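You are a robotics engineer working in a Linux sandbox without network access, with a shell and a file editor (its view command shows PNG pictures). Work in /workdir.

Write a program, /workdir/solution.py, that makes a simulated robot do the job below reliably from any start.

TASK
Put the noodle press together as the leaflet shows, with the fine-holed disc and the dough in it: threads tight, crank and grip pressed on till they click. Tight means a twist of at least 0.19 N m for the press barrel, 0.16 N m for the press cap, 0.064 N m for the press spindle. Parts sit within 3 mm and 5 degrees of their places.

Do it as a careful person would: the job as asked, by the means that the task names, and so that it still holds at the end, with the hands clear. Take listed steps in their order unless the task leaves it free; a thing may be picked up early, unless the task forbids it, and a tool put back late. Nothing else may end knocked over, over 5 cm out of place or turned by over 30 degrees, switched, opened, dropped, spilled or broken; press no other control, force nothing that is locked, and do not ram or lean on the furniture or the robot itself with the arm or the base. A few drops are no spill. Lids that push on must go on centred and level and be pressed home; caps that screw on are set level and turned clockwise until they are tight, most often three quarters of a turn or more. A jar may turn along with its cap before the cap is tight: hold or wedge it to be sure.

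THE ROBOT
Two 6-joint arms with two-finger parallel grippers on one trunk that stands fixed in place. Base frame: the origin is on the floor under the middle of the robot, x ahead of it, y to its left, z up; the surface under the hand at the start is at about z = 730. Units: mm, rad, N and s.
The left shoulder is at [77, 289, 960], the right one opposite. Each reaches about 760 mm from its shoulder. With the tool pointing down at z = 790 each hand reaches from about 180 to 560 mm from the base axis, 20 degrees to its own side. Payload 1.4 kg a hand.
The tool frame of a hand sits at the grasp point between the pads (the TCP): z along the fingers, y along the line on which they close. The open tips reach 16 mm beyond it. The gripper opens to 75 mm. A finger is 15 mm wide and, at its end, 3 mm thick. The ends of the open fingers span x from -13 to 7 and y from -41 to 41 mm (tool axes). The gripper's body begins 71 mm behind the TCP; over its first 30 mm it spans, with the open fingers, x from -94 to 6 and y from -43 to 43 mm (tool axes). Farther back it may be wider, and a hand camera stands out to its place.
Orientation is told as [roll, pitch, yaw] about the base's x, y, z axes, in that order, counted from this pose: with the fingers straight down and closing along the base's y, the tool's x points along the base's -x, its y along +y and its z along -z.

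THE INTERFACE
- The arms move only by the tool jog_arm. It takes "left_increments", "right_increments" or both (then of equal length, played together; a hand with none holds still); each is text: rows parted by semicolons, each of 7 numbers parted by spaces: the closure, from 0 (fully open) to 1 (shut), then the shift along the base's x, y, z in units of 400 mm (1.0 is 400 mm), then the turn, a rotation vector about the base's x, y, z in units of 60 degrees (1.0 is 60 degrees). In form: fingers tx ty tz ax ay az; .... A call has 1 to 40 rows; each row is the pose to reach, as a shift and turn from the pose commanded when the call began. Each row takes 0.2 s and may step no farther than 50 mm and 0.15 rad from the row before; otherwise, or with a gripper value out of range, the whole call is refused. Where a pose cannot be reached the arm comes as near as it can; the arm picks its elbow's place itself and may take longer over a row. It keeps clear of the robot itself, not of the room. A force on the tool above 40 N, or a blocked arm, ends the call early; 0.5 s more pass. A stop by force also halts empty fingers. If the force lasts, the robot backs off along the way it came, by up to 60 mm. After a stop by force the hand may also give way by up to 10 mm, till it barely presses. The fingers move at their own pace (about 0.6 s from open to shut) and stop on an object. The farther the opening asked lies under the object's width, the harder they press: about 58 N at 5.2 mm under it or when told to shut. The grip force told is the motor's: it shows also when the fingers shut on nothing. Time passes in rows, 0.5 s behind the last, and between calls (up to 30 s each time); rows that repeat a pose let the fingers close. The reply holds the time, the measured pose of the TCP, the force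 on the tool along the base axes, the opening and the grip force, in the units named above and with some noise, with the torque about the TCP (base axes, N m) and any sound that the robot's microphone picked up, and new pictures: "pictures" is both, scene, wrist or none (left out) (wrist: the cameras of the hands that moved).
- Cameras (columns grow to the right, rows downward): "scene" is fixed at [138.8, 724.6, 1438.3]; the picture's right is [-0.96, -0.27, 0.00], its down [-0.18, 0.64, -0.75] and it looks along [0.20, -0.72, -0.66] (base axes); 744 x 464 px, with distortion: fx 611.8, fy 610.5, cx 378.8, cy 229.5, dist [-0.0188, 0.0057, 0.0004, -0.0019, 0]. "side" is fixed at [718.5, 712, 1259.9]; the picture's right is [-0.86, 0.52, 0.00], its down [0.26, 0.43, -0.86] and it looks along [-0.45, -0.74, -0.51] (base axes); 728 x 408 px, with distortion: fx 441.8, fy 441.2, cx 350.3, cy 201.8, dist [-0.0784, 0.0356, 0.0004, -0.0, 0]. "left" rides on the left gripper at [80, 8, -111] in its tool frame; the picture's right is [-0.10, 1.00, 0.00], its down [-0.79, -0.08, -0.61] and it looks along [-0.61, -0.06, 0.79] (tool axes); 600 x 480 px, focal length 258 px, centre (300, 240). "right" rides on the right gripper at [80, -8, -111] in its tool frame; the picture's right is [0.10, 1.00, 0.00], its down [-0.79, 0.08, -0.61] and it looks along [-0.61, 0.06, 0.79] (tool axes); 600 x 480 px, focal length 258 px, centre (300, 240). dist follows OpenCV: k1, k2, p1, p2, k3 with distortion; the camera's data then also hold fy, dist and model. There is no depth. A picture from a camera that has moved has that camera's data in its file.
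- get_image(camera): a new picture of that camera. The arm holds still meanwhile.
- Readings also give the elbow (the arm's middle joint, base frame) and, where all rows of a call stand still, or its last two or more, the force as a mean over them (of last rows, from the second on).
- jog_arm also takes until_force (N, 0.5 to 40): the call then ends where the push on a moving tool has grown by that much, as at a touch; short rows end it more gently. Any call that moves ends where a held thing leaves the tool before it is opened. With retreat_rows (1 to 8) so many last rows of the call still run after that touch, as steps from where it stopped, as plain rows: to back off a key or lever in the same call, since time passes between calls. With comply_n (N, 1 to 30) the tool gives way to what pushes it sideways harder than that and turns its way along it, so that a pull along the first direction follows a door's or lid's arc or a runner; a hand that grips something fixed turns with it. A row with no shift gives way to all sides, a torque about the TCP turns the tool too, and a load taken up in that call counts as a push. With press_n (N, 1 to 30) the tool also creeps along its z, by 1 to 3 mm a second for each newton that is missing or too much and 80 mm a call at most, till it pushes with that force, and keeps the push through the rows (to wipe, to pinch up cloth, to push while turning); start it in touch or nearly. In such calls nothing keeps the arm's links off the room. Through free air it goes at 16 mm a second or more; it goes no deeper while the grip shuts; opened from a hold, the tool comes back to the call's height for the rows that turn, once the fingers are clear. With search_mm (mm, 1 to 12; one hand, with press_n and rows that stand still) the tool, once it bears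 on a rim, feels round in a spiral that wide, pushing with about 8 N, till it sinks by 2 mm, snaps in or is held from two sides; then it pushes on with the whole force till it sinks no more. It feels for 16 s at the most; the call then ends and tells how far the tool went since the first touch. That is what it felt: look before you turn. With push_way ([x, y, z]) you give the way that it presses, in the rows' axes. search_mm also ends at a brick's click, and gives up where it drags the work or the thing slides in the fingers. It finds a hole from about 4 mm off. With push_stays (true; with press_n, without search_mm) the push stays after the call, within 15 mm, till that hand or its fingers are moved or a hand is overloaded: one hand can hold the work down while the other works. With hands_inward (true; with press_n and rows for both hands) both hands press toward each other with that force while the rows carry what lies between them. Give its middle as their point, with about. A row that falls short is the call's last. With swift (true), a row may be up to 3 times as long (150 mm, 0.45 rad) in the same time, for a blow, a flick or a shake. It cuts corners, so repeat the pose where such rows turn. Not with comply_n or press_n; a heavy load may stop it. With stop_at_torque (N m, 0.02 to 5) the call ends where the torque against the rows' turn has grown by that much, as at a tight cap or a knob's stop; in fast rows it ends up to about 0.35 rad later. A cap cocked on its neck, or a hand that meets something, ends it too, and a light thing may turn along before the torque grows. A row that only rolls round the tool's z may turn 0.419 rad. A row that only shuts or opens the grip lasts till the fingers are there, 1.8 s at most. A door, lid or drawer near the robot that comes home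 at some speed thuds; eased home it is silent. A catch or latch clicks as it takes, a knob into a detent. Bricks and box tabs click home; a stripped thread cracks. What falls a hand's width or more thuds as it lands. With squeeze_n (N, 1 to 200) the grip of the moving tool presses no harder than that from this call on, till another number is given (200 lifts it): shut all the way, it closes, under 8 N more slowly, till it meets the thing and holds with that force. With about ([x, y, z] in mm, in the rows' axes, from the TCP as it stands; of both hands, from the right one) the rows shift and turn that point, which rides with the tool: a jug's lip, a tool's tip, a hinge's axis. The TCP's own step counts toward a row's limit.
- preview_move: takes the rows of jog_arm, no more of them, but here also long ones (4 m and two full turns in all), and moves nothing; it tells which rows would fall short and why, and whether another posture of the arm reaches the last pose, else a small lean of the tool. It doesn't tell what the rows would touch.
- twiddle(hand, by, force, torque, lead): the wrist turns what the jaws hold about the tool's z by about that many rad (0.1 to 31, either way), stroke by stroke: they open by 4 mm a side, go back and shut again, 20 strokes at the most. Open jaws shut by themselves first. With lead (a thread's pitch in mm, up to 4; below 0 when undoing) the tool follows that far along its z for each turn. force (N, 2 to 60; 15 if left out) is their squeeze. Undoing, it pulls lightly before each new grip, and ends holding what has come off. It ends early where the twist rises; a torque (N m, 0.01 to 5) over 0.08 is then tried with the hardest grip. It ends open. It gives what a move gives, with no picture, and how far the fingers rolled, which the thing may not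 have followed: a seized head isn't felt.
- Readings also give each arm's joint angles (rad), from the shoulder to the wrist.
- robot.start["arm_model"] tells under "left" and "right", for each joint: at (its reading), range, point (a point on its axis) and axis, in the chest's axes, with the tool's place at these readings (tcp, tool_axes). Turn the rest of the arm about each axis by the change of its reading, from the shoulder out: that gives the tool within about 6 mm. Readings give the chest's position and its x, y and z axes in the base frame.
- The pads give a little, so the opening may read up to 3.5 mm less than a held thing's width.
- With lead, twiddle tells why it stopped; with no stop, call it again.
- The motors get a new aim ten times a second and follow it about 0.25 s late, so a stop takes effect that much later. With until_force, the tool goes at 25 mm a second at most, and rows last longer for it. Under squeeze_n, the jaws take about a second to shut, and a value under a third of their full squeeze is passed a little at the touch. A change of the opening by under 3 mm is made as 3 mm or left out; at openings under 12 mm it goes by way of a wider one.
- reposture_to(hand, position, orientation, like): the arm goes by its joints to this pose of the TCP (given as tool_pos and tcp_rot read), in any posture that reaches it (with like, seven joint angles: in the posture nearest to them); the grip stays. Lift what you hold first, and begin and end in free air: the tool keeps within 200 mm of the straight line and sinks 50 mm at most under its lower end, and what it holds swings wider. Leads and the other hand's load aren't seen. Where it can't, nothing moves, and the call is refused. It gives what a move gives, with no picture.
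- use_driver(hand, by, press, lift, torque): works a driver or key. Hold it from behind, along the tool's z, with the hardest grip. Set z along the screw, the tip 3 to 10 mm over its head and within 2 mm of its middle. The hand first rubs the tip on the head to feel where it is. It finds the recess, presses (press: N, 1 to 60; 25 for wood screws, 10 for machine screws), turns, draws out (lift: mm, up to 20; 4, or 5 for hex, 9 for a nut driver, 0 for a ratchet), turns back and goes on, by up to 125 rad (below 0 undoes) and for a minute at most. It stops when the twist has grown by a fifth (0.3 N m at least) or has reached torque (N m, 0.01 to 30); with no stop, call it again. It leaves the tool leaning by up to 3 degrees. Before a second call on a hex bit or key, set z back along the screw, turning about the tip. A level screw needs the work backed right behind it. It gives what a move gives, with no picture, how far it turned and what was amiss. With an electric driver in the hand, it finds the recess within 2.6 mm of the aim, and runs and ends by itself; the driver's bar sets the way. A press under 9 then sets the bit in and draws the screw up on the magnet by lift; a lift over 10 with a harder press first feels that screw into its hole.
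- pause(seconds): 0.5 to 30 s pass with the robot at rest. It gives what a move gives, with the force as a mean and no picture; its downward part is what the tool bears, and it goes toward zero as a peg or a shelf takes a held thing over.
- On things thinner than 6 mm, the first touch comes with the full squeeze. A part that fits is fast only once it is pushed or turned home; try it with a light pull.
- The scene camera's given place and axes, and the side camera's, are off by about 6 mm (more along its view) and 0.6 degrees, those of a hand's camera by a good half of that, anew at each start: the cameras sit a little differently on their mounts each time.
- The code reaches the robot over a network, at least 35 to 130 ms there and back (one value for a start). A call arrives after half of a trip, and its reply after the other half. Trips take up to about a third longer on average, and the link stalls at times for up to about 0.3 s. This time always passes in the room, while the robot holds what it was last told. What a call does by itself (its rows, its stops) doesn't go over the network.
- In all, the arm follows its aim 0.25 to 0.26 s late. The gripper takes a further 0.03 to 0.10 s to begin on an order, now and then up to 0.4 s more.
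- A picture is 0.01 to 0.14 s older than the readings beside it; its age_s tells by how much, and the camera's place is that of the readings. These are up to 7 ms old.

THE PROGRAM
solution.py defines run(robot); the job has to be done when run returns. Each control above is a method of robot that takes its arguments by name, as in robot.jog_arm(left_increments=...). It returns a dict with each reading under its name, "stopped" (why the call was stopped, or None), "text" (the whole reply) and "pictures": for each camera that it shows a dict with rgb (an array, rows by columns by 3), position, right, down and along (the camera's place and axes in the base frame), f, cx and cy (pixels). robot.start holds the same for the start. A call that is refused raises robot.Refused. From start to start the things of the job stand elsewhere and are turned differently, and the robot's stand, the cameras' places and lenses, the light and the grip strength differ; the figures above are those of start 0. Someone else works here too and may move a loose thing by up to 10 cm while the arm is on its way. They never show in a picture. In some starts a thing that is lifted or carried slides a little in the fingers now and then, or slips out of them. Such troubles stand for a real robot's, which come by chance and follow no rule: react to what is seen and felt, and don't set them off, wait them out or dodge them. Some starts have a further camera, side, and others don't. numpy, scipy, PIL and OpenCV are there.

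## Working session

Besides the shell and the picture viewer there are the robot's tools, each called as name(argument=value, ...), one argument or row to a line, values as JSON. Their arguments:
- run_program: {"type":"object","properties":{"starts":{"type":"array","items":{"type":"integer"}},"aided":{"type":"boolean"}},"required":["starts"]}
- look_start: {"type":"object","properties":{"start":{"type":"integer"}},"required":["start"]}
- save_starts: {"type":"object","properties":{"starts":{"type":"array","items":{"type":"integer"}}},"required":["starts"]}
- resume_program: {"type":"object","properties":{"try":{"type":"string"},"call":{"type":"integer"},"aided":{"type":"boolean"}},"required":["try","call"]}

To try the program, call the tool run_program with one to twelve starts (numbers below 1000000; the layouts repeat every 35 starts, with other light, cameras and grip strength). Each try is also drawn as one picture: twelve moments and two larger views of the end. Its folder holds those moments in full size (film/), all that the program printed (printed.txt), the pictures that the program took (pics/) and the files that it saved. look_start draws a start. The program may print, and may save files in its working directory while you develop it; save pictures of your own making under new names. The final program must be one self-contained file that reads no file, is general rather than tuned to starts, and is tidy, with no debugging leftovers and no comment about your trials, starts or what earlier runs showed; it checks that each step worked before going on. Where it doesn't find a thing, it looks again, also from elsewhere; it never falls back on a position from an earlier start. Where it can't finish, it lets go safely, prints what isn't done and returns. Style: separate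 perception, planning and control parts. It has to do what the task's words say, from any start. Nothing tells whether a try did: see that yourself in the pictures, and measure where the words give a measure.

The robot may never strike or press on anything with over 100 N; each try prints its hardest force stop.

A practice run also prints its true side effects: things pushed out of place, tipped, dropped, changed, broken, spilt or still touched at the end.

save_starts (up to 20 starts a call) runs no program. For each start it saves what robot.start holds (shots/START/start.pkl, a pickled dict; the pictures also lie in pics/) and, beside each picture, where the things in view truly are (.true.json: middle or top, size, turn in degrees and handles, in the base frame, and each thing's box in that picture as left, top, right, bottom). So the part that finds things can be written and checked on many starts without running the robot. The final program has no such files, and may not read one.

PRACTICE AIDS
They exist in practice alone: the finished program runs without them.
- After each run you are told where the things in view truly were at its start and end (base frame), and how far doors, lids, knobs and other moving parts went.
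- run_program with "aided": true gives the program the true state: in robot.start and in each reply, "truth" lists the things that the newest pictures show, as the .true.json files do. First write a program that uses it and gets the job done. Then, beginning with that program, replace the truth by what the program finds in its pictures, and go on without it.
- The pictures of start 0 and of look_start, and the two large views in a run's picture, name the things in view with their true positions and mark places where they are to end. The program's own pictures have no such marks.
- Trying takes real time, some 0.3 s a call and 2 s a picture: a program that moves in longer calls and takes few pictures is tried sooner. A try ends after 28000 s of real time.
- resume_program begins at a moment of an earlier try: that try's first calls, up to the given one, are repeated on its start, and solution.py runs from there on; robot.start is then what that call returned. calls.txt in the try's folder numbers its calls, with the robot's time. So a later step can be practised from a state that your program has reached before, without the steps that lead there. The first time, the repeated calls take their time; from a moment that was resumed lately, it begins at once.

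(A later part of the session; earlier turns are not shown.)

run_program(
  starts=[12,13,14,15,16,17,18,19,20,21,22,23],
  aided=true,
)

```text
start 12: the program ran to its end; ended at 104 s after 68 calls; force stops 0; side effects: none; picture: runs/017_start12/film.png
truly, at the start (base frame, mm): fine-holed disc middle [379.0, 185.0, 753.0], turned -90.0 degrees; dough roll middle [425.0, -84.0, 783.0], turned -127.0 degrees; press piston middle [496.0, 119.0, 754.0], turned -76.0 degrees; press barrel middle [615.0, -269.0, 767.0], turned 145.0 degrees; press cap middle [341.0, -11.0, 757.0], turned 82.0 degrees; press spindle middle [559.0, -360.0, 801.0], turned -90.0 degrees; press crank middle [449.0, -365.0, 764.0], turned -90.0 degrees; wooden crank grip middle [506.0, -305.0, 753.0], turned -99.0 degrees; star disc middle [379.0, 100.0, 753.0], turned -90.0 degrees; ribbon disc middle [379.0, 270.0, 753.0], turned -90.0 degrees; press ring middle [509.0, -40.0, 751.0], turned -90.0 degrees; blue parts board middle [469.0, -70.0, 753.0], turned -90.0 degrees
truly, at the end (base frame, mm): fine-holed disc middle [379.0, 185.0, 753.0], turned -90.0 degrees; dough roll middle [425.0, -84.0, 783.0], turned -127.0 degrees; press piston middle [496.0, 119.0, 754.0], turned -76.0 degrees; press barrel middle [615.0, -269.0, 767.0], turned 145.0 degrees; press cap middle [341.0, -11.0, 757.0], turned 82.0 degrees; press spindle middle [559.0, -360.0, 801.0], turned -90.0 degrees; press crank middle [449.0, -365.0, 764.0], turned -90.0 degrees; wooden crank grip middle [506.0, -305.0, 753.0], turned -99.0 degrees; stock pot lid middle [804.0, -600.0, 944.0], turned -78.0 degrees; stock pot middle [804.0, -600.0, 826.0], turned -78.0 degrees;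 ribbon disc middle [379.0, 270.0, 753.0], turned -90.0 degrees; star disc middle [379.0, 100.0, 753.0], turned -90.0 degrees
{'left': 1143, 'right': 1293} [467.35 -66.64   0.01] [469.0, -70.0, 753.0] 86 166

start 13: the program ran to its end; ended at 99 s after 69 calls; force stops 0; side effects: none; picture: runs/017_start13/film.png
truly, at the start (base frame, mm): fine-holed disc middle [379.0, 235.0, 753.0], turned -90.0 degrees; dough roll middle [640.0, -82.0, 783.0], turned -168.0 degrees; press piston middle [642.0, 216.0, 754.0], turned -4.0 degrees; press barrel middle [475.0, -399.0, 767.0], turned 101.0 degrees; press cap middle [381.0, -127.0, 757.0], turned 164.0 degrees; press spindle middle [559.0, -310.0, 801.0], turned -90.0 degrees; press crank middle [449.0, -315.0, 764.0], turned -90.0 degrees; wooden crank grip middle [306.0, -170.0, 753.0], turned 102.0 degrees; star disc middle [379.0, 150.0, 753.0], turned -90.0 degrees; ribbon disc middle [379.0, 320.0, 753.0], turned -90.0 degrees; blue parts board middle [469.0, -20.0, 753.0], turned -90.0 degrees; press ring middle [509.0, 10.0, 751.0], turned -90.0 degrees; noodle press leaflet middle [799.0, 155.0, 863.0], turned -85.0 degrees
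truly, at the end (base frame, mm): fine-holed disc middle [379.0, 235.0, 753.0], turned -90.0 degrees; dough roll middle [640.0, -82.0, 783.0], turned -168.0 degrees; press piston middle [642.0, 216.0, 754.0], turned -4.0 degrees; press barrel middle [475.0, -399.0, 767.0], turned 101.0 degrees; press cap middle [381.0, -127.0, 757.0], turned 164.0 degrees; press spindle middle [559.0, -310.0, 801.0], turned -90.0 degrees; press crank middle [449.0, -315.0, 764.0], turned -90.0 degrees; wooden crank grip middle [306.0, -170.0, 753.0], turned 102.0 degrees; stock pot lid middle [804.0, -550.0, 944.0], turned -78.0 degrees; ribbon disc middle [379.0, 320.0, 753.0], turned -90.0 degrees; stock pot middle [804.0, -550.0, 826.0], turned -78.0 degrees; star disc middle [379.0, 150.0, 753.0], turned -90.0 degrees
{'left': 1161, 'right': 1124} [458.89 -31.35  -0.02] [469.0, -20.0, 753.0] 95 146

start 14: the program ran to its end; ended at 112 s after 68 calls; force stops 0; side effects: none; picture: runs/017_start14/film.png
truly, at the start (base frame, mm): fine-holed disc middle [329.0, 135.0, 753.0], turned -90.0 degrees; dough roll middle [372.0, -88.0, 783.0], turned -177.0 degrees; press piston middle [300.0, -56.0, 754.0], turned 177.0 degrees; press barrel middle [605.0, -23.0, 766.0], turned 9.0 degrees; press cap middle [514.0, -295.0, 757.0], turned 86.0 degrees; press spindle middle [509.0, -410.0, 801.0], turned -90.0 degrees; press crank middle [399.0, -415.0, 764.0], turned -90.0 degrees; wooden crank grip middle [249.0, -303.0, 753.0], turned -68.0 degrees; star disc middle [329.0, 50.0, 753.0], turned -90.0 degrees; blue parts board middle [419.0, -120.0, 753.0], turned -90.0 degrees; press ring middle [459.0, -90.0, 751.0], turned -90.0 degrees; ribbon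 disc middle [329.0, 220.0, 753.0], turned -90.0 degrees
truly, at the end (base frame, mm): fine-holed disc middle [329.0, 135.0, 753.0], turned -90.0 degrees; dough roll middle [372.0, -88.0, 783.0], turned -177.0 degrees; press piston middle [300.0, -56.0, 754.0], turned 177.0 degrees; press barrel middle [605.0, -23.0, 766.0], turned 9.0 degrees; press cap middle [514.0, -295.0, 757.0], turned 86.0 degrees; press spindle middle [509.0, -410.0, 801.0], turned -90.0 degrees; press crank middle [399.0, -415.0, 764.0], turned -90.0 degrees; wooden crank grip middle [249.0, -303.0, 753.0], turned -68.0 degrees; stock pot lid middle [754.0, -650.0, 944.0], turned -78.0 degrees; stock pot middle [754.0, -650.0, 826.0], turned -78.0 degrees; ribbon disc middle [329.0, 220.0, 753.0], turned -90.0 degrees; star disc middle [329.0, 50.0, 753.0], turned -90.0 degrees
{'left': 991, 'right': 1366} [ 421.46 -122.74   -0.01] [419.0, -120.0, 753.0] 99 156

start 15: the program ran to its end; ended at 103 s after 68 calls; force stops 0; side effects: none; picture: runs/017_start15/film.png
truly, at the start (base frame, mm): fine-holed disc middle [329.0, 135.0, 753.0], turned -90.0 degrees; dough roll middle [532.0, -13.0, 783.0], turned 140.0 degrees; press piston middle [464.0, 267.0, 754.0], turned -90.0 degrees; press barrel middle [374.0, -500.0, 767.0], turned 136.0 degrees; press cap middle [302.0, -70.0, 757.0], turned 145.0 degrees; press spindle middle [509.0, -410.0, 801.0], turned -90.0 degrees; press crank middle [399.0, -415.0, 764.0], turned -90.0 degrees; wooden crank grip middle [270.0, 10.0, 753.0], turned -51.0 degrees; star disc middle [329.0, 50.0, 753.0], turned -90.0 degrees; blue parts board middle [419.0, -120.0, 753.0], turned -90.0 degrees; press ring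 middle [459.0, -90.0, 751.0], turned -90.0 degrees; ribbon disc middle [329.0, 220.0, 753.0], turned -90.0 degrees
truly, at the end (base frame, mm): fine-holed disc middle [329.0, 135.0, 753.0], turned -90.0 degrees; dough roll middle [532.0, -13.0, 783.0], turned 140.0 degrees; press piston middle [464.0, 267.0, 754.0], turned -90.0 degrees; press barrel middle [374.0, -500.0, 767.0], turned 113.0 degrees; press cap middle [302.0, -70.0, 757.0], turned 145.0 degrees; press spindle middle [509.0, -410.0, 801.0], turned -90.0 degrees; press crank middle [399.0, -415.0, 764.0], turned -90.0 degrees; wooden crank grip middle [318.0, -9.0, 753.0], turned -144.0 degrees; stock pot lid middle [754.0, -650.0, 944.0], turned -78.0 degrees; ribbon disc middle [329.0, 220.0, 753.0], turned -90.0 degrees; stock pot middle [754.0, -650.0, 826.0], turned -78.0 degrees; star disc middle [329.0, 50.0, 753.0], turned -90.0 degrees
{'left': 1045, 'right': 1344} [ 424.49 -118.58    0.01] [419.0, -120.0, 753.0] 86 165

start 16: the program ran to its end; ended at 99 s after 69 calls; force stops 0; side effects: none; picture: runs/017_start16/film.png
truly, at the start (base frame, mm): fine-holed disc middle [379.0, 235.0, 753.0], turned -90.0 degrees; dough roll middle [397.0, -33.0, 783.0], turned -15.0 degrees; press piston middle [302.0, 48.0, 754.0], turned -33.0 degrees; press barrel middle [514.0, -399.0, 767.0], turned 114.0 degrees; press cap middle [648.0, 24.0, 757.0], turned 105.0 degrees; press spindle middle [559.0, -310.0, 801.0], turned -90.0 degrees; press crank middle [449.0, -315.0, 764.0], turned -90.0 degrees; wooden crank grip middle [357.0, -319.0, 753.0], turned 111.0 degrees; star disc middle [379.0, 150.0, 753.0], turned -90.0 degrees; blue parts board middle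 [469.0, -20.0, 753.0], turned -90.0 degrees; press ring middle [509.0, 10.0, 751.0], turned -90.0 degrees; ribbon disc middle [379.0, 320.0, 753.0], turned -90.0 degrees
truly, at the end (base frame, mm): fine-holed disc middle [379.0, 235.0, 753.0], turned -90.0 degrees; dough roll middle [397.0, -33.0, 783.0], turned -15.0 degrees; press piston middle [302.0, 48.0, 754.0], turned -33.0 degrees; press barrel middle [514.0, -399.0, 767.0], turned 114.0 degrees; press cap middle [648.0, 24.0, 757.0], turned 105.0 degrees; press spindle middle [559.0, -310.0, 801.0], turned -90.0 degrees; press crank middle [449.0, -315.0, 764.0], turned -90.0 degrees; wooden crank grip middle [357.0, -319.0, 753.0], turned 111.0 degrees; stock pot lid middle [804.0, -550.0, 944.0], turned -78.0 degrees; stock pot middle [804.0, -550.0, 826.0], turned -78.0 degrees; ribbon disc middle [379.0, 320.0, 753.0], turned -90.0 degrees; star disc middle [379.0, 150.0, 753.0], turned -90.0 degrees
{'left': 1127, 'right': 1230} [474.85  -0.82   0.05] [469.0, -20.0, 753.0] 82 159

start 17: the program ran to its end; ended at 99 s after 68 calls; force stops 0; side effects: none; picture: runs/017_start17/film.png
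truly, at the start (base frame, mm): fine-holed disc middle [279.0, 185.0, 753.0], turned -90.0 degrees; dough roll middle [500.0, -171.0, 783.0], turned -14.0 degrees; press piston middle [523.0, 70.0, 754.0], turned -87.0 degrees; press barrel middle [311.0, -31.0, 767.0], turned 140.0 degrees; press cap middle [285.0, -436.0, 757.0], turned -42.0 degrees; press spindle middle [459.0, -360.0, 801.0], turned -90.0 degrees; press crank middle [349.0, -365.0, 764.0], turned -90.0 degrees; wooden crank grip middle [368.0, -276.0, 753.0], turned -49.0 degrees; star disc middle [279.0, 100.0, 753.0], turned -90.0 degrees; press ring middle [409.0, -40.0, 751.0], turned -90.0 degrees; blue parts board middle [369.0, -70.0, 753.0], turned -90.0 degrees; ribbon disc middle [279.0, 270.0, 753.0], turned -90.0 degrees
truly, at the end (base frame, mm): fine-holed disc middle [279.0, 185.0, 753.0], turned -90.0 degrees; dough roll middle [500.0, -171.0, 783.0], turned -14.0 degrees; press piston middle [523.0, 70.0, 754.0], turned -87.0 degrees; press barrel middle [311.0, -31.0, 767.0], turned 140.0 degrees; press cap middle [285.0, -436.0, 757.0], turned -42.0 degrees; press spindle middle [459.0, -360.0, 801.0], turned -90.0 degrees; press crank middle [349.0, -365.0, 764.0], turned -90.0 degrees; wooden crank grip middle [368.0, -276.0, 753.0], turned -49.0 degrees; stock pot lid middle [704.0, -600.0, 944.0], turned -78.0 degrees; stock pot middle [704.0, -600.0, 826.0], turned -78.0 degrees; ribbon disc middle [279.0, 270.0, 753.0], turned -90.0 degrees; star disc middle [279.0, 100.0, 753.0], turned -90.0 degrees
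{'left': 1312, 'right': 1346} [372.76 -80.27  -0.02] [369.0, -70.0, 753.0] 99 161

start 18: the program ran to its end; ended at 101 s after 68 calls; force stops 0; side effects: none; picture: runs/017_start18/film.png
truly, at the start (base frame, mm): fine-holed disc middle [329.0, 235.0, 753.0], turned -90.0 degrees; dough roll middle [477.0, 128.0, 783.0], turned -88.0 degrees; press piston middle [565.0, 122.0, 754.0], turned 51.0 degrees; press barrel middle [261.0, -155.0, 767.0], turned 40.0 degrees; press cap middle [277.0, -269.0, 757.0], turned -179.0 degrees; press spindle middle [509.0, -310.0, 801.0], turned -90.0 degrees; press crank middle [399.0, -315.0, 764.0], turned -90.0 degrees; wooden crank grip middle [251.0, 31.0, 753.0], turned -83.0 degrees; star disc middle [329.0, 150.0, 753.0], turned -90.0 degrees; press ring middle [459.0, 10.0, 751.0], turned -90.0 degrees; blue parts board middle [419.0, -20.0, 753.0], turned -90.0 degrees; ribbon disc middle [329.0, 320.0, 753.0], turned -90.0 degrees
truly, at the end (base frame, mm): fine-holed disc middle [329.0, 235.0, 753.0], turned -90.0 degrees; dough roll middle [477.0, 128.0, 783.0], turned -88.0 degrees; press piston middle [565.0, 122.0, 754.0], turned 51.0 degrees; press barrel middle [261.0, -155.0, 767.0], turned 40.0 degrees; press cap middle [277.0, -269.0, 757.0], turned -179.0 degrees; press spindle middle [509.0, -310.0, 801.0], turned -90.0 degrees; press crank middle [399.0, -315.0, 764.0], turned -90.0 degrees; wooden crank grip middle [251.0, 31.0, 753.0], turned -83.0 degrees; stock pot lid middle [754.0, -550.0, 944.0], turned -78.0 degrees; stock pot middle [754.0, -550.0, 826.0], turned -78.0 degrees; ribbon disc middle [329.0, 320.0, 753.0], turned -90.0 degrees; star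 disc middle [329.0, 150.0, 753.0], turned -90.0 degrees
{'left': 1298, 'right': 1161} [421.66 -19.15  -0.  ] [419.0, -20.0, 753.0] 102 164

start 19: the program ran to its end; ended at 101 s after 68 calls; force stops 0; side effects: none; picture: runs/017_start19/film.png
truly, at the start (base frame, mm): fine-holed disc middle [329.0, 235.0, 753.0], turned -90.0 degrees; dough roll middle [380.0, -69.0, 783.0], turned -10.0 degrees; press piston middle [484.0, 313.0, 754.0], turned -61.0 degrees; press barrel middle [495.0, -220.0, 767.0], turned 74.0 degrees; press cap middle [366.0, 2.0, 757.0], turned -89.0 degrees; press spindle middle [509.0, -310.0, 801.0], turned -90.0 degrees; press crank middle [399.0, -315.0, 764.0], turned -90.0 degrees; wooden crank grip middle [562.0, -389.0, 753.0], turned -106.0 degrees; star disc middle [329.0, 150.0, 753.0], turned -90.0 degrees; ribbon disc middle [329.0, 320.0, 753.0], turned -90.0 degrees; press ring middle [459.0, 10.0, 751.0], turned -90.0 degrees; blue parts board middle [419.0, -20.0, 753.0], turned -90.0 degrees
truly, at the end (base frame, mm): fine-holed disc middle [329.0, 235.0, 753.0], turned -90.0 degrees; dough roll middle [380.0, -69.0, 783.0], turned -10.0 degrees; press piston middle [484.0, 313.0, 754.0], turned -61.0 degrees; press barrel middle [495.0, -220.0, 767.0], turned 74.0 degrees; press cap middle [366.0, 2.0, 757.0], turned -89.0 degrees; press spindle middle [509.0, -310.0, 801.0], turned -90.0 degrees; press crank middle [399.0, -315.0, 764.0], turned -90.0 degrees; wooden crank grip middle [562.0, -389.0, 753.0], turned -106.0 degrees; stock pot lid middle [754.0, -550.0, 944.0], turned -78.0 degrees; ribbon disc middle [329.0, 320.0, 753.0], turned -90.0 degrees; stock pot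 middle [754.0, -550.0, 826.0], turned -78.0 degrees; star disc middle [329.0, 150.0, 753.0], turned -90.0 degrees
{'left': 1311, 'right': 1282} [413.72 -30.68  -0.03] [419.0, -20.0, 753.0] 84 158

start 20: the program ran to its end; ended at 109 s after 66 calls; force stops 0; side effects: none; picture: runs/017_start20/film.png
truly, at the start (base frame, mm): fine-holed disc middle [429.0, 285.0, 753.0], turned -90.0 degrees; dough roll middle [638.0, -18.0, 783.0], turned 142.0 degrees; press piston middle [356.0, 96.0, 754.0], turned 178.0 degrees; press barrel middle [467.0, 114.0, 767.0], turned 87.0 degrees; press cap middle [361.0, -34.0, 757.0], turned -130.0 degrees; press spindle middle [609.0, -260.0, 801.0], turned -90.0 degrees; press crank middle [499.0, -265.0, 764.0], turned -90.0 degrees; wooden crank grip middle [593.0, -360.0, 753.0], turned 34.0 degrees; star disc middle [429.0, 200.0, 753.0], turned -90.0 degrees; blue parts board middle [519.0, 30.0, 753.0], turned -90.0 degrees; press ring middle [559.0, 60.0, 751.0], turned -90.0 degrees; ribbon disc middle [429.0, 370.0, 753.0], turned -90.0 degrees; dish brush middle [-50.0, -648.0, 930.0], turned 180.0 degrees
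truly, at the end (base frame, mm): fine-holed disc middle [429.0, 285.0, 753.0], turned -90.0 degrees; dough roll middle [638.0, -18.0, 783.0], turned 142.0 degrees; press piston middle [356.0, 96.0, 754.0], turned 178.0 degrees; press barrel middle [467.0, 114.0, 767.0], turned 87.0 degrees; press cap middle [361.0, -34.0, 757.0], turned -130.0 degrees; press spindle middle [609.0, -260.0, 801.0], turned -90.0 degrees; press crank middle [499.0, -265.0, 764.0], turned -90.0 degrees; wooden crank grip middle [593.0, -360.0, 753.0], turned 34.0 degrees; stock pot middle [854.0, -500.0, 826.0], turned -78.0 degrees; ribbon disc middle [429.0, 370.0, 753.0], turned -90.0 degrees; stock pot lid middle [854.0, -500.0, 944.0], turned -78.0 degrees; star disc middle [429.0, 200.0, 753.0], turned -90.0 degrees; blue parts board middle [519.0, 30.0, 753.0], turned -90.0 degrees
{'left': 1172, 'right': 1004} [506.35  21.25  -0.01] [519.0, 30.0, 753.0] 105 167

start 21: the program ran to its end; ended at 124 s after 70 calls; force stops 0; side effects: none; picture: runs/017_start21/film.png
truly, at the start (base frame, mm): fine-holed disc middle [329.0, 235.0, 753.0], turned -90.0 degrees; dough roll middle [413.0, -129.0, 783.0], turned -75.0 degrees; press piston middle [607.0, 201.0, 751.0], turned 34.0 degrees; press barrel middle [266.0, 46.0, 767.0], turned -6.0 degrees; press cap middle [610.0, -75.0, 754.0], turned 175.0 degrees; press spindle middle [509.0, -310.0, 801.0], turned -90.0 degrees; press crank middle [399.0, -315.0, 764.0], turned -90.0 degrees; wooden crank grip middle [536.0, -145.0, 753.0], turned -117.0 degrees; star disc middle [329.0, 150.0, 753.0], turned -90.0 degrees; blue parts board middle [419.0, -20.0, 753.0], turned -90.0 degrees; ribbon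 disc middle [329.0, 320.0, 753.0], turned -90.0 degrees; press ring middle [459.0, 10.0, 751.0], turned -90.0 degrees
truly, at the end (base frame, mm): fine-holed disc middle [329.0, 235.0, 753.0], turned -90.0 degrees; dough roll middle [413.0, -129.0, 783.0], turned -75.0 degrees; press piston middle [607.0, 201.0, 751.0], turned 34.0 degrees; press barrel middle [266.0, 46.0, 767.0], turned -6.0 degrees; press cap middle [610.0, -75.0, 754.0], turned 175.0 degrees; press spindle middle [509.0, -310.0, 801.0], turned -90.0 degrees; press crank middle [399.0, -315.0, 764.0], turned -90.0 degrees; wooden crank grip middle [536.0, -145.0, 753.0], turned -117.0 degrees; stock pot lid middle [754.0, -550.0, 944.0], turned -78.0 degrees; stock pot middle [754.0, -550.0, 826.0], turned -78.0 degrees; ribbon disc middle [329.0, 320.0, 753.0], turned -90.0 degrees; star disc middle [329.0, 150.0, 753.0], turned -90.0 degrees
{'left': 1232, 'right': 1272} [424.83  -8.     0.03] [419.0, -20.0, 753.0] 93 163

start 22: the program ran to its end; ended at 112 s after 68 calls; force stops 0; side effects: none; picture: runs/017_start22/film.png
truly, at the start (base frame, mm): fine-holed disc middle [379.0, 235.0, 753.0], turned -90.0 degrees; dough roll middle [620.0, 172.0, 783.0], turned 95.0 degrees; press piston middle [308.0, 95.0, 754.0], turned 73.0 degrees; press barrel middle [597.0, 87.0, 767.0], turned 128.0 degrees; press cap middle [556.0, -175.0, 757.0], turned -125.0 degrees; press spindle middle [559.0, -310.0, 801.0], turned -90.0 degrees; press crank middle [449.0, -315.0, 764.0], turned -90.0 degrees; wooden crank grip middle [452.0, -198.0, 753.0], turned -33.0 degrees; star disc middle [379.0, 150.0, 753.0], turned -90.0 degrees; blue parts board middle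 [469.0, -20.0, 753.0], turned -90.0 degrees; press ring middle [509.0, 10.0, 751.0], turned -90.0 degrees; ribbon disc middle [379.0, 320.0, 753.0], turned -90.0 degrees; dish brush middle [-100.0, -698.0, 930.0], turned 180.0 degrees
truly, at the end (base frame, mm): fine-holed disc middle [379.0, 235.0, 753.0], turned -90.0 degrees; dough roll middle [620.0, 172.0, 783.0], turned 95.0 degrees; press piston middle [308.0, 95.0, 754.0], turned 73.0 degrees; press barrel middle [597.0, 87.0, 767.0], turned 128.0 degrees; press cap middle [556.0, -175.0, 757.0], turned -125.0 degrees; press spindle middle [559.0, -310.0, 801.0], turned -90.0 degrees; press crank middle [449.0, -315.0, 764.0], turned -90.0 degrees; wooden crank grip middle [452.0, -198.0, 753.0], turned -33.0 degrees; stock pot lid middle [804.0, -550.0, 944.0], turned -78.0 degrees; stock pot middle [804.0, -550.0, 826.0], turned -78.0 degrees; ribbon disc middle [379.0, 320.0, 753.0], turned -90.0 degrees; star disc middle [379.0, 150.0, 753.0], turned -90.0 degrees
{'left': 1118, 'right': 1184} [460.5  -14.09   0.02] [469.0, -20.0, 753.0] 93 147

start 23: the program ran to its end; ended at 94 s after 68 calls; force stops 0; side effects: none; picture: runs/017_start23/film.png
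truly, at the start (base frame, mm): fine-holed disc middle [329.0, 185.0, 753.0], turned -90.0 degrees; dough roll middle [637.0, 85.0, 760.0], turned 172.0 degrees; press piston middle [335.0, -70.0, 754.0], turned -42.0 degrees; press barrel middle [242.0, -200.0, 767.0], turned 8.0 degrees; press cap middle [498.0, -171.0, 757.0], turned -105.0 degrees; press spindle middle [509.0, -360.0, 801.0], turned -90.0 degrees; press crank middle [399.0, -365.0, 764.0], turned -90.0 degrees; wooden crank grip middle [301.0, -219.0, 753.0], turned -21.0 degrees; star disc middle [329.0, 100.0, 753.0], turned -90.0 degrees; ribbon disc middle [329.0, 270.0, 753.0], turned -90.0 degrees; press ring middle [459.0, -40.0, 751.0], turned -90.0 degrees; blue parts board middle [419.0, -70.0, 753.0], turned -90.0 degrees
truly, at the end (base frame, mm): fine-holed disc middle [329.0, 185.0, 753.0], turned -90.0 degrees; dough roll middle [637.0, 85.0, 760.0], turned 172.0 degrees; press piston middle [335.0, -70.0, 754.0], turned -42.0 degrees; press barrel middle [242.0, -200.0, 767.0], turned 8.0 degrees; press cap middle [498.0, -171.0, 757.0], turned -105.0 degrees; press spindle middle [509.0, -360.0, 801.0], turned -90.0 degrees; press crank middle [399.0, -365.0, 764.0], turned -90.0 degrees; wooden crank grip middle [301.0, -219.0, 753.0], turned -21.0 degrees; stock pot lid middle [754.0, -600.0, 944.0], turned -78.0 degrees; stock pot middle [754.0, -600.0, 826.0], turned -78.0 degrees; ribbon disc middle [329.0, 270.0, 753.0], turned -90.0 degrees; star disc middle [329.0, 100.0, 753.0], turned -90.0 degrees
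{'left': 1214, 'right': 1277} [415.33 -75.13  -0.01] [419.0, -70.0, 753.0] 98 156
```

```bash
cd /workdir && sed -n 136,170p src/15_shapes.py; sed -n 1,32p src/20_sight.py; cat src/40_room.py
```

```text
        normals = unit(np.cross(tangents[seen], ways))
        eyes = np.tile(eye, (len(points), 1))
        covered = [self.blocks(eyes, unit(points + sign * 0.7 * normals - eye), np.inf) for sign in (1, -1)]
        normals[covered[0] & ~covered[1]] *= -1
        return points, normals, covered[0] != covered[1]


BOARD_TOP, TABLE_TOP = 742.0, 730.0
BOARD_HALF = np.array([180.0, 430.0])
ALONG_X = pose(rotation=turn(np.pi / 2 * Y))

# Each part's frame has its origin in the middle of its underside and z up, as the leaflet draws it.
SHAPES = {
    "ring": Shape(Lathe([(19, 0), (29.3, 0), (30.5, 1.3), (30.5, 19), (26.8, 19), (25.3, 16.5), (25.3, 5.5), (19, 5.5)]),
                  Block([29, -5.5, 5], [46, 5.5, 14]),
                  Lathe([(0, 46), (7.5, 46), (9.5, 60), (9.5, 121), (7, 131), (0, 131)], pose([0, 0, 9.5]) @ ALONG_X)),
    "disc": Shape(Lathe([(0, 0), (24.5, 0), (24.5, 2.3), (0, 2.3)])),
    "barrel": Shape(Lathe([(22, 0), (25, 0), (25, 110), (23.7, 110), (22, 107)])),
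    "dough": Shape(Lathe([(0, 0), (18.3, 0), (20.5, 2.5), (20.5, 79.5), (18.3, 82), (0, 82)])),
    "piston": Shape(Lathe([(0, 0), (20, 0), (21.3, 1.5), (21.3, 11.5), (8, 11.5), (8, 24), (0, 24)])),
    "cap": Shape(Lathe([(25.5, 0), (28.6, 0), (28.6, 12), (27, 15), (11.8, 15), (11.8, 30), (7.2, 30), (5.6, 27), (5.6, 11), (25.5, 11)])),
    "spindle": Shape(Lathe([(0, 0), (5, 0), (5, 97), (10.6, 97), (10.6, 109), (0, 109)]),
                     Block([-4.5, -4.5, 109], [4.5, 4.5, 119])),
    "block": Shape(Block([-16, -16, 0], [16, 16, 35])),
    "crank": Shape(Block([-9.5, -9.5, 0], [9.5, 9.5, 10.5]), Block([9, -5.8, 0], [59.5, 5.8, 6]),
                   Lathe([(0, 6), (4, 6), (4, 25), (2.7, 28), (0, 28)], pose([53, 0, 0])),
                   holes=[Block([-4.9, -4.9, -0.01], [4.9, 4.9, 10.51])]),
    "grip": Shape(Lathe([(4.5, 0), (8, 0), (10.3, 3), (10.3, 21.5), (11.2, 29), (6.8, 35), (0, 35), (0, 23), (4.5, 23)])),
}
# =============================================================================
# Perception: pictures and the calibration of the arms
# =============================================================================

SIDES = ("left", "right")
MIRROR = {"left": np.array([1.0, -1.0, 1.0]), "right": np.ones(3)}
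FULL_OPENING = 75.0

# Edges of the open right hand's fingers as its camera sees them; the finger lies to their left.
FINGER_EDGES = np.array([[[8.1, 62.2, -59.5], [4.9, 41.2, 1.2]],
                         [[-12.6, 38.3, 12.4], [-49.1, 39.6, -33.6]],
                         [[7.0, -47.3, -19.0], [5.3, -61.6, -48.9]],
                         [[6.4, -42.0, 5.2], [6.6, -44.8, -11.5]],
                         [[-40.9, -39.6, -22.1], [-8.3, -37.4, 11.3]]])
# Corners (x, thickness, z) of a finger's tip and of its root.
FINGER_PIECES = ([(7, 0, 16), (-10, 0, 16), (7, 4, 16), (-10, 4, 16), (7, 0, -20), (-40, 0, -20), (7, 12, -20), (-40, 8, -20)],
                 [(7, 0, -20), (-40, 0, -20), (7, 12, -20), (-40, 8, -20), (7, 26, -48), (7, 26, -74), (7, 0, -74),
                  (-62, 0, -42), (-94, 0, -74), (-94, 26, -74)])
PALM = Block([-94, -66, -100], [8, 66, -55])


def other_side(side):
    return SIDES[1 - SIDES.index(side)]


def sample(image, pixels):
    """The image's values at pixel positions of any shape (..., 2)."""
    flat = pixels.reshape(-1, 2).astype(np.float32)
    rows = np.pad(flat, ((0, 1024 - len(flat) % 1024), (0, 0))).reshape(-1, 1024, 2)
    values = cv2.remap(image, rows, None, cv2.INTER_LINEAR, borderMode=cv2.BORDER_REPLICATE)
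    return values.reshape((-1,) + image.shape[2:])[:len(flat)].reshape(pixels.shape[:-1] + image.shape[2:])

# =============================================================================
# Planning: room for the arms
# =============================================================================

# Spheres (x, z, radius) that fill a finger, and (x, y, z, radius) that cover the rest of the right hand.
FINGER_SPHERES = np.array([(x, z, radius) for z, radius, row in (
    (14.3, 1.7, (5, -1.5, -8)), (8, 2.8, (4, -5, -13)), (0, 3.8, (3, -7, -17)), (-10, 5, (2, -11, -25)),
    (-22, 6.5, (0, -16, -33)), (-36, 9.5, (-2, -25, -47)), (-52, 12.5, (-5, -35, -62)), (-66, 13, (-6, -45, -82)))
    for x in row], float)
BODY_SPHERES = np.array([(x, y, -92, 22) for x in (-70, -44, -14) for y in (-28, 0, 28)]
                        + [(-44, 0, z, 37) for z in (-125, -155, -185)]
                        + [(10, -3, -116, 13), (45, -5, -120, 13), (88, -8, -124, 26)], float)
WRIST = np.array([[-44.0, 0.0, -166.0]])
PLATFORM = Block([-150, -440, 780], [158, 440, 858])
FAR = 80.0


@dataclass
class Thing:
    shape: Shape
    pose: np.ndarray


@dataclass
class Posture:
    """An arm's joint angles, its opening, and what it carries (with the pose in the tool's frame)."""

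    q: np.ndarray
    opening: float = FULL_OPENING
    cargo: Thing = None


class Room:
    """What stands where, and how much room that leaves an arm.

    All clearances are reckoned so that TIGHT is just enough to grasp by, and WIDE enough to travel by.
    """

    TIGHT, WIDE = 5.0, 24.0
    JOINT_ROOM = 0.07

    def __init__(self, calibration):
        self.calibration, self.chains = calibration, calibration.chains
        self.things = {}
        self.postures = {}
        self.random = np.random.default_rng(0)

    def spheres(self, side, posture):
        """Centres (..., n, 3) and radii of spheres round the fingers, the hand, the wrist and the links."""
        x, z, radius = FINGER_SPHERES.T
        hand = np.vstack([np.c_[x, sign * (posture.opening / 2 + radius), z, radius] for sign in (1, -1)]
                         + [BODY_SPHERES * np.r_[MIRROR[side], 1]])
        points, _, tool = self.chains[side].joints(posture.q)
        wrist = place(tool, WRIST)
        shares = np.array([0.0, 0.3, 0.6, 0.85])[:, None]
        links = [wrist + 1.6 * (points[..., 4:5, :] - wrist)]
        links += [points[..., j:j + 1, :] + shares * (points[..., j - 1:j, :] - points[..., j:j + 1, :]) for j in (3, 2)]
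        return np.concatenate([place(tool, hand[:, :3])] + links, -2), np.r_[hand[:, 3], 42, [50] * 8], tool

    def floor(self, points, spread=0.0):
        """The height of the board or table under points."""
        local = place(inverse(self.calibration.board_pose), points)
        return np.where(np.all(np.abs(local[..., :2]) < BOARD_HALF + np.asarray(spread)[..., None], -1), BOARD_TOP, TABLE_TOP)

    def _behind(self, points):
        """Distance from what may stand behind the board: the leaning leaflet, and pots past its end."""
        x, y, z = np.moveaxis(place(inverse(self.calibration.board_pose), points), -1, 0)
        x = x - BOARD_HALF[0] - 30
        slope = 0.58 * (z + BOARD_TOP - TABLE_TOP) - 0.81 * x
        return np.minimum(slope, np.maximum.reduce([-x, BOARD_HALF[1] - np.abs(y), z - 240]))

    @staticmethod
    def from_thing(thing, centres, radii):
        out = np.full(centres.shape[:-1], FAR)
        middle = place(thing.pose, thing.shape.middle[None])[0]
        radii = np.broadcast_to(radii, out.shape)
        near = np.sum((centres - middle) ** 2, -1) < (thing.shape.radius + radii + 40) ** 2
        out[near] = thing.shape.distance(place(inverse(thing.pose), centres[near])) - radii[near]
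        return out.min(-1)

    @staticmethod
    def _between(centres, radii, other_centres, other_radii):
        squares = (np.sum(centres ** 2, -1)[..., None] + np.sum(other_centres ** 2, -1)[..., None, :]
                   - 2 * centres @ np.swapaxes(other_centres, -1, -2))
        return (np.sqrt(np.maximum(squares, 0)) - radii[:, None] - other_radii).min((-1, -2))

    def clearance(self, side, posture, close=(), skip=(), others=None):
        """The arm's least clearance in each of the posture's joint angles (n, 6); -FAR where out of range.

        It may come very near the things named in close; others is the other arm's posture.
        """
        out = np.full(len(posture.q), -FAR)
        able = self.chains[side].room(posture.q) > self.JOINT_ROOM
        if not able.any():
            return out
        centres, radii, tool = self.spheres(side, Posture(posture.q[able], posture.opening))
        coarse = np.r_[1, 15:25, 25, 39:len(radii)]
        hand, links = coarse[:-8], coarse[-4:]
        least = np.minimum.reduce([
            (centres[..., 2] - radii - self.floor(centres, radii + 3)).min(-1) + 4,
            (self._behind(centres) - radii).min(-1),
            (PLATFORM.distance(centres[:, hand]) - radii[hand]).min(-1) - 5,
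            self._between(centres[:, hand], radii[hand], centres[:, links], radii[links]),
            self._between(centres[:, hand], radii[hand], self.chains[side].base + np.outer([-50, 20], Z), np.full(2, 70.0))])
        other_centres, other_radii, _ = self.spheres(other_side(side), others or self.postures[other_side(side)])
        least = np.minimum(least, self._between(centres[:, coarse], radii[coarse], other_centres[coarse], other_radii[coarse]) - 12)
        cargo = None if posture.cargo is None else place(tool @ posture.cargo.pose, posture.cargo.shape.corners)
        if cargo is not None:
            least = np.minimum.reduce([least, (cargo[..., 2] - self.floor(cargo)).min(-1) + 8, self._behind(cargo).min(-1) + 15,
                                       PLATFORM.distance(cargo).min(-1),
                                       self._between(cargo, np.zeros(cargo.shape[1]), other_centres, other_radii)])
        for name, thing in self.things.items():
            if name not in skip:
                ease = self.TIGHT * (name in close)
                least = np.minimum(least, self.from_thing(thing, centres, radii) + ease)
                if cargo is not None and name not in close:
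                    least = np.minimum(least, self.from_thing(thing, cargo, 0.0))
        out[able] = least
        return out

    def footing(self, thing, skip=()):
        """How far a thing that is set down lies from the others and from the board's borders."""
        points = place(thing.pose, thing.shape.corners)
        inside = BOARD_HALF - np.abs(place(inverse(self.calibration.board_pose), points)[:, :2])
        return min([inside.min() + 20] + [float(self.from_thing(other, points, 0.0))
                                          for name, other in self.things.items() if name not in skip])

    def steps(self, side, corners, stride=28.0):
        """Joint angles, a row apart, along straight pieces in joint space."""
        out = []
        for a, b in zip(corners, corners[1:]):
            tools = self.chains[side].fk(np.linspace(a, b, 5))
            length = np.linalg.norm(np.diff(tools[:, :3, 3], axis=0), axis=1).sum()
            count = int(max(length, 300 * np.abs(b - a).max(), 260 * gap(tools[0], tools[-1])[1]) / stride) + 1
            out.append(np.linspace(a, b, count + 1)[1:])
        return np.vstack(out)

    def route(self, side, goal, skip=()):
        """Joint angles, a row apart, from the arm's present posture to goal; None if there is no way."""
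        now, chain = self.postures[side], self.chains[side]

        def room_at(q):
            return self.clearance(side, Posture(np.array(q), now.opening, now.cargo), skip=skip)

        def shortfall(corners):
            path = self.steps(side, corners, 14.0)
            climb = 2.5 * np.arange(len(path))
            wanted = np.minimum(self.WIDE, np.minimum(ends[0] + climb, ends[1] + climb[::-1]) - 1.5)
            return (wanted - room_at(path)).max()

        def raised(q):
            tool = chain.fk(q)
            options = [chain.ik(shifted(tool, height * Z)) for height in (40, 90, 150)]
            options += [q - lift * np.array([0, 1, back, 0, 0, 0]) for lift in (0.15, 0.3, 0.5) for back in (0, -0.8)]
            return [[]] + [[option] for option, room in zip(options, room_at(options)) if room > self.TIGHT]

        def length(corners):
            return np.linalg.norm(np.diff(corners, axis=0) * [1.5, 1.5, 1.2, 0.6, 0.6, 0.3], axis=1).sum()

        ends = room_at([now.q, goal])
        ends[0] = max(ends[0], -10.0)
        if shortfall([now.q, goal]) <= 0:
            return self.steps(side, [now.q, goal])
        ways = sorted(([now.q] + up + down + [goal] for up in raised(now.q) for down in raised(goal)), key=length)
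        vias = (now.q + goal) / 2 + self.random.normal(0, 1, (300, 6)) * [0.3, 0.4, 0.4, 0.5, 0.4, 0.6]
        detours = []
        for via in vias[room_at(vias) > self.WIDE]:
            way = ways[self.random.integers(len(ways))]
            detours.append(way[:(len(way) + 1) // 2] + [via] + way[(len(way) + 1) // 2:])
        best, least = None, 8.0
        for way in ways + sorted(detours, key=length)[:80]:
            missing = shortfall(way)
            if missing < least:
                best, least = way, missing
            if missing <= 0:
                break
        return None if best is None else self.steps(side, best)
```

```bash
cd /workdir && cat src/42_grasps.py src/44_views.py
```

```text
# =============================================================================
# Planning: grasps and transfers
# =============================================================================

@dataclass
class Hold:
    """A way to hold a part: across width at a height on its axis, depth beyond the TCP, leaning by tilt."""

    width: float
    height: float
    depth: float
    tilt: float
    merit: float = 0.0
    frame: np.ndarray = field(default_factory=lambda: np.eye(4))

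    @property
    def jaws(self):
        """The opening to come with."""
        return min(FULL_OPENING, self.width + 16)

    def grasps(self, spins):
        """The tool's poses in the part's frame, from these sides."""
        axes = hand_axes(spins, self.tilt)
        return self.frame @ pose(self.height * Z - self.depth * axes[..., 2], axes)


def holds(width, height, depth, tilts, best=0.0, merit=0.0, frame=np.eye(4)):
    """Holds at several tilts (degrees); the nearer to the best tilt, the better."""
    return [Hold(width, height, depth, np.radians(tilt), merit - abs(tilt - best) / 12, frame) for tilt in tilts]


def low_holds(width, foot, tilts, best=0.0, merit=0.0):
    """Holds with the fingertips' lowest corner at the height foot."""
    out = holds(width, foot, 10, tilts, best, merit)
    for hold in out:
        hold.height += 6 * np.cos(hold.tilt) + max(7 * np.sin(hold.tilt), -10 * np.sin(hold.tilt))
    return out


@dataclass
class Part:
    """How a part is handled: its holds, the squeeze, and the sides from which it can be taken."""

    holds: list
    squeeze: float
    spins: np.ndarray = field(default_factory=lambda: np.radians(np.arange(0, 360, 15)))
    round: bool = True
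    rolls: bool = False

    @cached_property
    def grasps(self):
        return np.array([hold.grasps(self.spins) for hold in self.holds])


HANDLE_FRAME = pose([0, 0, 9.5]) @ ALONG_X
STEEP = (-100, -85, -70, -55, -45, -35, -20, 0, 20, 35, 45, 55, 70, 85, 100, 115, 130)
GENTLE = (-30, -15, 0, 10, 20, 30, 40, 48)
PARTS = {
    "ring": Part(low_holds(61, 3, GENTLE, 10), 200, round=False),
    "disc": Part(holds(49, 1.1, 11, (-10, 0, 10, 20, 30, 37), 0), 18),
    "barrel": Part(holds(51, 78, 0, STEEP, 30) + holds(50, 95, 3, STEEP[:-3], 20, -1), 200, rolls=True),
    "dough": Part(holds(41, 70, 6, STEEP[2:-3], 10) + holds(41, 45, 2, STEEP + (145,), 40, -15), 4.5, rolls=True),
    "piston": Part(low_holds(16, 13.5, GENTLE) + low_holds(42.6, 2, GENTLE, merit=-15), 30),
    "cap": Part(low_holds(57.5, 2.5, GENTLE) + low_holds(23.6, 17, GENTLE, merit=-3), 200),
    "spindle": Part(holds(21.2, 103, 3, GENTLE + (60,)), 200),
    "crank": Part(low_holds(19, -0.5, (-40, -30, -20, -10, 0, 10, 20, 30, 40), 10), 200, np.array([0, np.pi]), round=False),
    "grip": Part(holds(21, 19, 10, STEEP, 30), 200, rolls=True),
}
HANDLE = Part(holds(19, 110, 11.5, (-58, -52, -46), -30, 0, HANDLE_FRAME), 200, np.array([np.pi]), round=False)


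@dataclass
class Stand:
    """A pose of a part, with each side's scores (holds, spins) for handling it there."""

    pose: np.ndarray
    scores: dict
    merit: float = 0.0


@dataclass
class Transfer:
    """One hand takes a part at grasp (the tool in the part's frame) and lets it go with the tool at release."""

    side: str
    hold: Hold
    grasp: np.ndarray
    goal: np.ndarray
    release: np.ndarray


def withdrawn(tools, distance):
    return tools @ pose([0, 0, -distance])


def upright(spot, yaw=0.0):
    return pose(spot, turn(yaw * Z))


def lying(shape, spot, yaw):
    """A round part on its side with its middle over a spot and its top end toward the heading yaw."""
    axes = np.array([Z, np.cross(level(yaw), Z), level(yaw)]).T
    return pose(spot + shape.corners[:, 0].max() * Z - axes @ shape.middle, axes)


class GraspPlanner:
    """Chooses hands, holds and spots to set things down by trying them all against the room."""

    STAND_OFF, RISE = 45.0, 30.0
    TRANSFER_COST = 45.0

    def __init__(self, room):
        self.room = room
        self.parked = {side: Posture(room.chains[side].ik(pose([240, -400, 985] * MIRROR[side], hand_axes(-0.5 * MIRROR[side][1], 0.1))))
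                       for side in SIDES}

    def rate(self, side, name, part, where, rise=RISE, close=(), others=None, usable=None, sweep=0.0):
        """Scores (holds, spins) for handling a part at a pose where it comes or goes rise mm upright.

        With sweep it is also turned clockwise there by that angle. The score is -inf where there is
        no room, and for holds that are not usable.
        """
        room, chain = self.room, self.room.chains[side]
        scores = np.full((len(part.holds), len(part.spins)), -np.inf)
        tools = where @ part.grasps
        able = (tools[..., 2, 2] < 0.2) & (chain.room(chain.ik(tools)) > room.JOINT_ROOM + 0.04)
        for row, hold, poses, spins in zip(scores, part.holds, tools, able):
            if not spins.any() or (usable and not usable(hold)):
                continue
            poses = poses[spins]
            way = [poses, shifted(poses, rise * Z), withdrawn(poses, 20), withdrawn(poses, self.STAND_OFF)]
            way += [turned(poses, -share * sweep * Z, where[:3, 3]) for share in (0.33, 0.67, 1.0) if sweep]
            q = chain.ik(np.stack(way))
            joint_room = chain.room(q).min(0)
            own = room.from_thing(Thing(SHAPES[name], where), *room.spheres(side, Posture(q[0], hold.width + 3))[:2])
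            clear = room.clearance(side, Posture(q.reshape(-1, 6), hold.jaws), close, (name,), others or self.parked[other_side(side)])
            clear = clear.reshape(len(way), -1) - np.array([0, 3, 2, 6, 0, 0, 0])[:len(way), None]
            score = (hold.merit + 0.6 * np.minimum(clear, 20).mean(0) + 15 * np.minimum(joint_room, 0.35)
                     - 1.5 * np.abs(q[0, :, 4] - np.pi / 2) - 0.5 * np.abs(q[0, :, 5]))
            good = (clear.min(0) >= room.TIGHT) & (own > -0.5) & (joint_room > room.JOINT_ROOM + 0.04)
            row[spins] = np.where(good & (np.ptp(q[:4], axis=0).max(-1) < 0.9), score, -np.inf)
        return scores

    def stand(self, name, where, merit=0.0, **conditions):
        return Stand(where, {side: self.rate(side, name, PARTS[name], where, **conditions) for side in SIDES}, merit)

    def spots(self, stride):
        """Points on a grid over the board, where a hand may reach them."""
        x, y = (np.arange(-half + 40, half - 39, stride) for half in BOARD_HALF)
        spots = place(self.room.calibration.board_pose, np.array([(a, b, 0) for a in x for b in y]))
        return spots[(spots[:, 0] > 230) & (spots[:, 0] < 500) & (np.abs(spots[:, 1]) < 380)]

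    def relays(self, name, flat):
        """Stands on free spots of the board: upright ones, or flat ones."""
        shape, part = SHAPES[name], PARTS[name]
        yaws = np.radians(np.arange(0, 360, 45)) if flat or not part.round else [0.0]
        poses = [lying(shape, spot, yaw) if flat else upright(spot, yaw) for spot in self.spots(35) for yaw in yaws]
        footing = np.array([self.room.footing(Thing(shape, where), (name,)) for where in poses])
        merits = np.minimum(footing, 55) / 5 - 11 - 8 * flat
        chosen = []
        for k in np.argsort(-merits + self.room.random.uniform(0, 3, len(poses))):
            if footing[k] > 25 and len(chosen) < 90 and all(np.hypot(*np.multiply(gap(poses[k], poses[j]), (1, 90))) > 65 for j in chosen):
                chosen.append(k)
        return [self.stand(name, poses[k], merits[k]) for k in chosen]

    def transfers(self, name, ends, close=()):
        """The best series of transfers that brings a part to one of the end stands; empty if there is none."""
        part = PARTS[name]
        stands = [self.stand(name, self.room.things[name].pose, close=close)] + ends
        worth, way = self._best_way(part, stands, len(ends))
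        for flat in (False, True)[:1 + part.rolls]:
            if worth > (-60 if flat else -25):
                break
            stands += self.relays(name, flat)
            worth, way = self._best_way(part, stands, len(ends))
        return [self._transfer(part, stands[a], stands[b]) for a, b in zip(way, way[1:])]

    def _best_way(self, part, stands, end_count):
        """The worth of the best way from the first stand to an end stand (they follow it), and its stands."""
        links = np.full((len(stands),) * 2, -np.inf)
        for side in SIDES:
            scores = np.array([s.scores[side].max(1) if part.round else s.scores[side].ravel() for s in stands])
            links = np.maximum(links, (scores[:, None] + scores).max(-1))
        links += np.array([s.merit for s in stands]) - self.TRANSFER_COST
        links[1:1 + end_count] = -np.inf
        worth, ways = links[0], [[0, k] for k in range(len(stands))]
        for _ in range(2):
            longer = worth[:, None] + links
            ways = [ways[j] + [k] if longer[j, k] > worth[k] else ways[k] for k, j in enumerate(longer.argmax(0))]
            worth = np.maximum(worth, longer.max(0))
        end = 1 + worth[1:1 + end_count].argmax()
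        return worth[end], ways[end] if np.isfinite(worth[end]) else []

    @staticmethod
    def _transfer(part, start, end):
        taken, given = (np.array([stand.scores[side] for side in SIDES]) for stand in (start, end))
        total = taken + (given.max(-1, keepdims=True) if part.round else given)
        side, hold, first = np.unravel_index(total.argmax(), total.shape)
        second = given[side, hold].argmax() if part.round else first
        return Transfer(SIDES[side], part.holds[hold], part.grasps[hold, first], end.pose, end.pose @ part.grasps[hold, second])
# =============================================================================
# Planning: where to look from
# =============================================================================

# Tool positions, and yaw (from the line to the arm's base) and pitch in degrees, that show the whole
# workplace from several sides. They are told for the right hand; the left one mirrors them.
SURVEY = ((230, -210, 970, -30, 10), (470, -110, 970, -30, 25), (450, -170, 940, -90, 10), (400, -330, 920, -70, 25),
          (420, -50, 940, 60, 20), (430, -250, 980, 80, 15), (430, -430, 935, 80, 25), (425, -440, 935, 95, -10),
          (380, -460, 930, 95, 25), (240, -430, 950, 80, -10))
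CLEAR_RAY = unit([-0.29, 0.0, 1.0])


def survey_poses(chain, side):
    views = np.array(SURVEY, float)
    positions = views[:, :3] * MIRROR[side]
    yaws = heading(positions - chain.base) + MIRROR[side][1] * np.radians(views[:, 3])
    return pose(positions, hand_axes(yaws, np.radians(views[:, 4])))


def viewpoint(room, parked, point, sides=SIDES, unlike=(), nearest=180.0):
    """The side and tool pose from which an open hand sees a point near and steeply; None if there is none.

    The view differs from the directions in unlike as far as it can.
    """
    yaws, pitches, ranges = (a.ravel() for a in np.meshgrid(
        np.radians(np.arange(0, 360, 15)), np.radians(np.arange(-20, 51, 10)), nearest + np.array([0, 40, 90, 160, 250])))
    axes = hand_axes(yaws, pitches)
    rays = axes @ CLEAR_RAY
    best, most = None, -np.inf
    for side in sides:
        tools = pose(point - ranges[:, None] * rays - axes @ room.calibration.mount(side)[:3, 3], axes)
        q = room.chains[side].ik(tools)
        clear = room.clearance(side, Posture(q), others=parked[other_side(side)])
        score = -ranges / 25 - 6 * rays[:, 2] + 10 * np.minimum(room.chains[side].room(q), 0.3) - 0.5 * np.abs(q[:, 5])
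        for ray in unlike:
            score += 10 * np.minimum(np.linalg.norm(rays - ray, axis=1), 0.8)
        score = np.where(clear >= room.WIDE, score, -np.inf)
        if score.max() > most:
            best, most = (side, tools[score.argmax()]), score.max()
    return best
```

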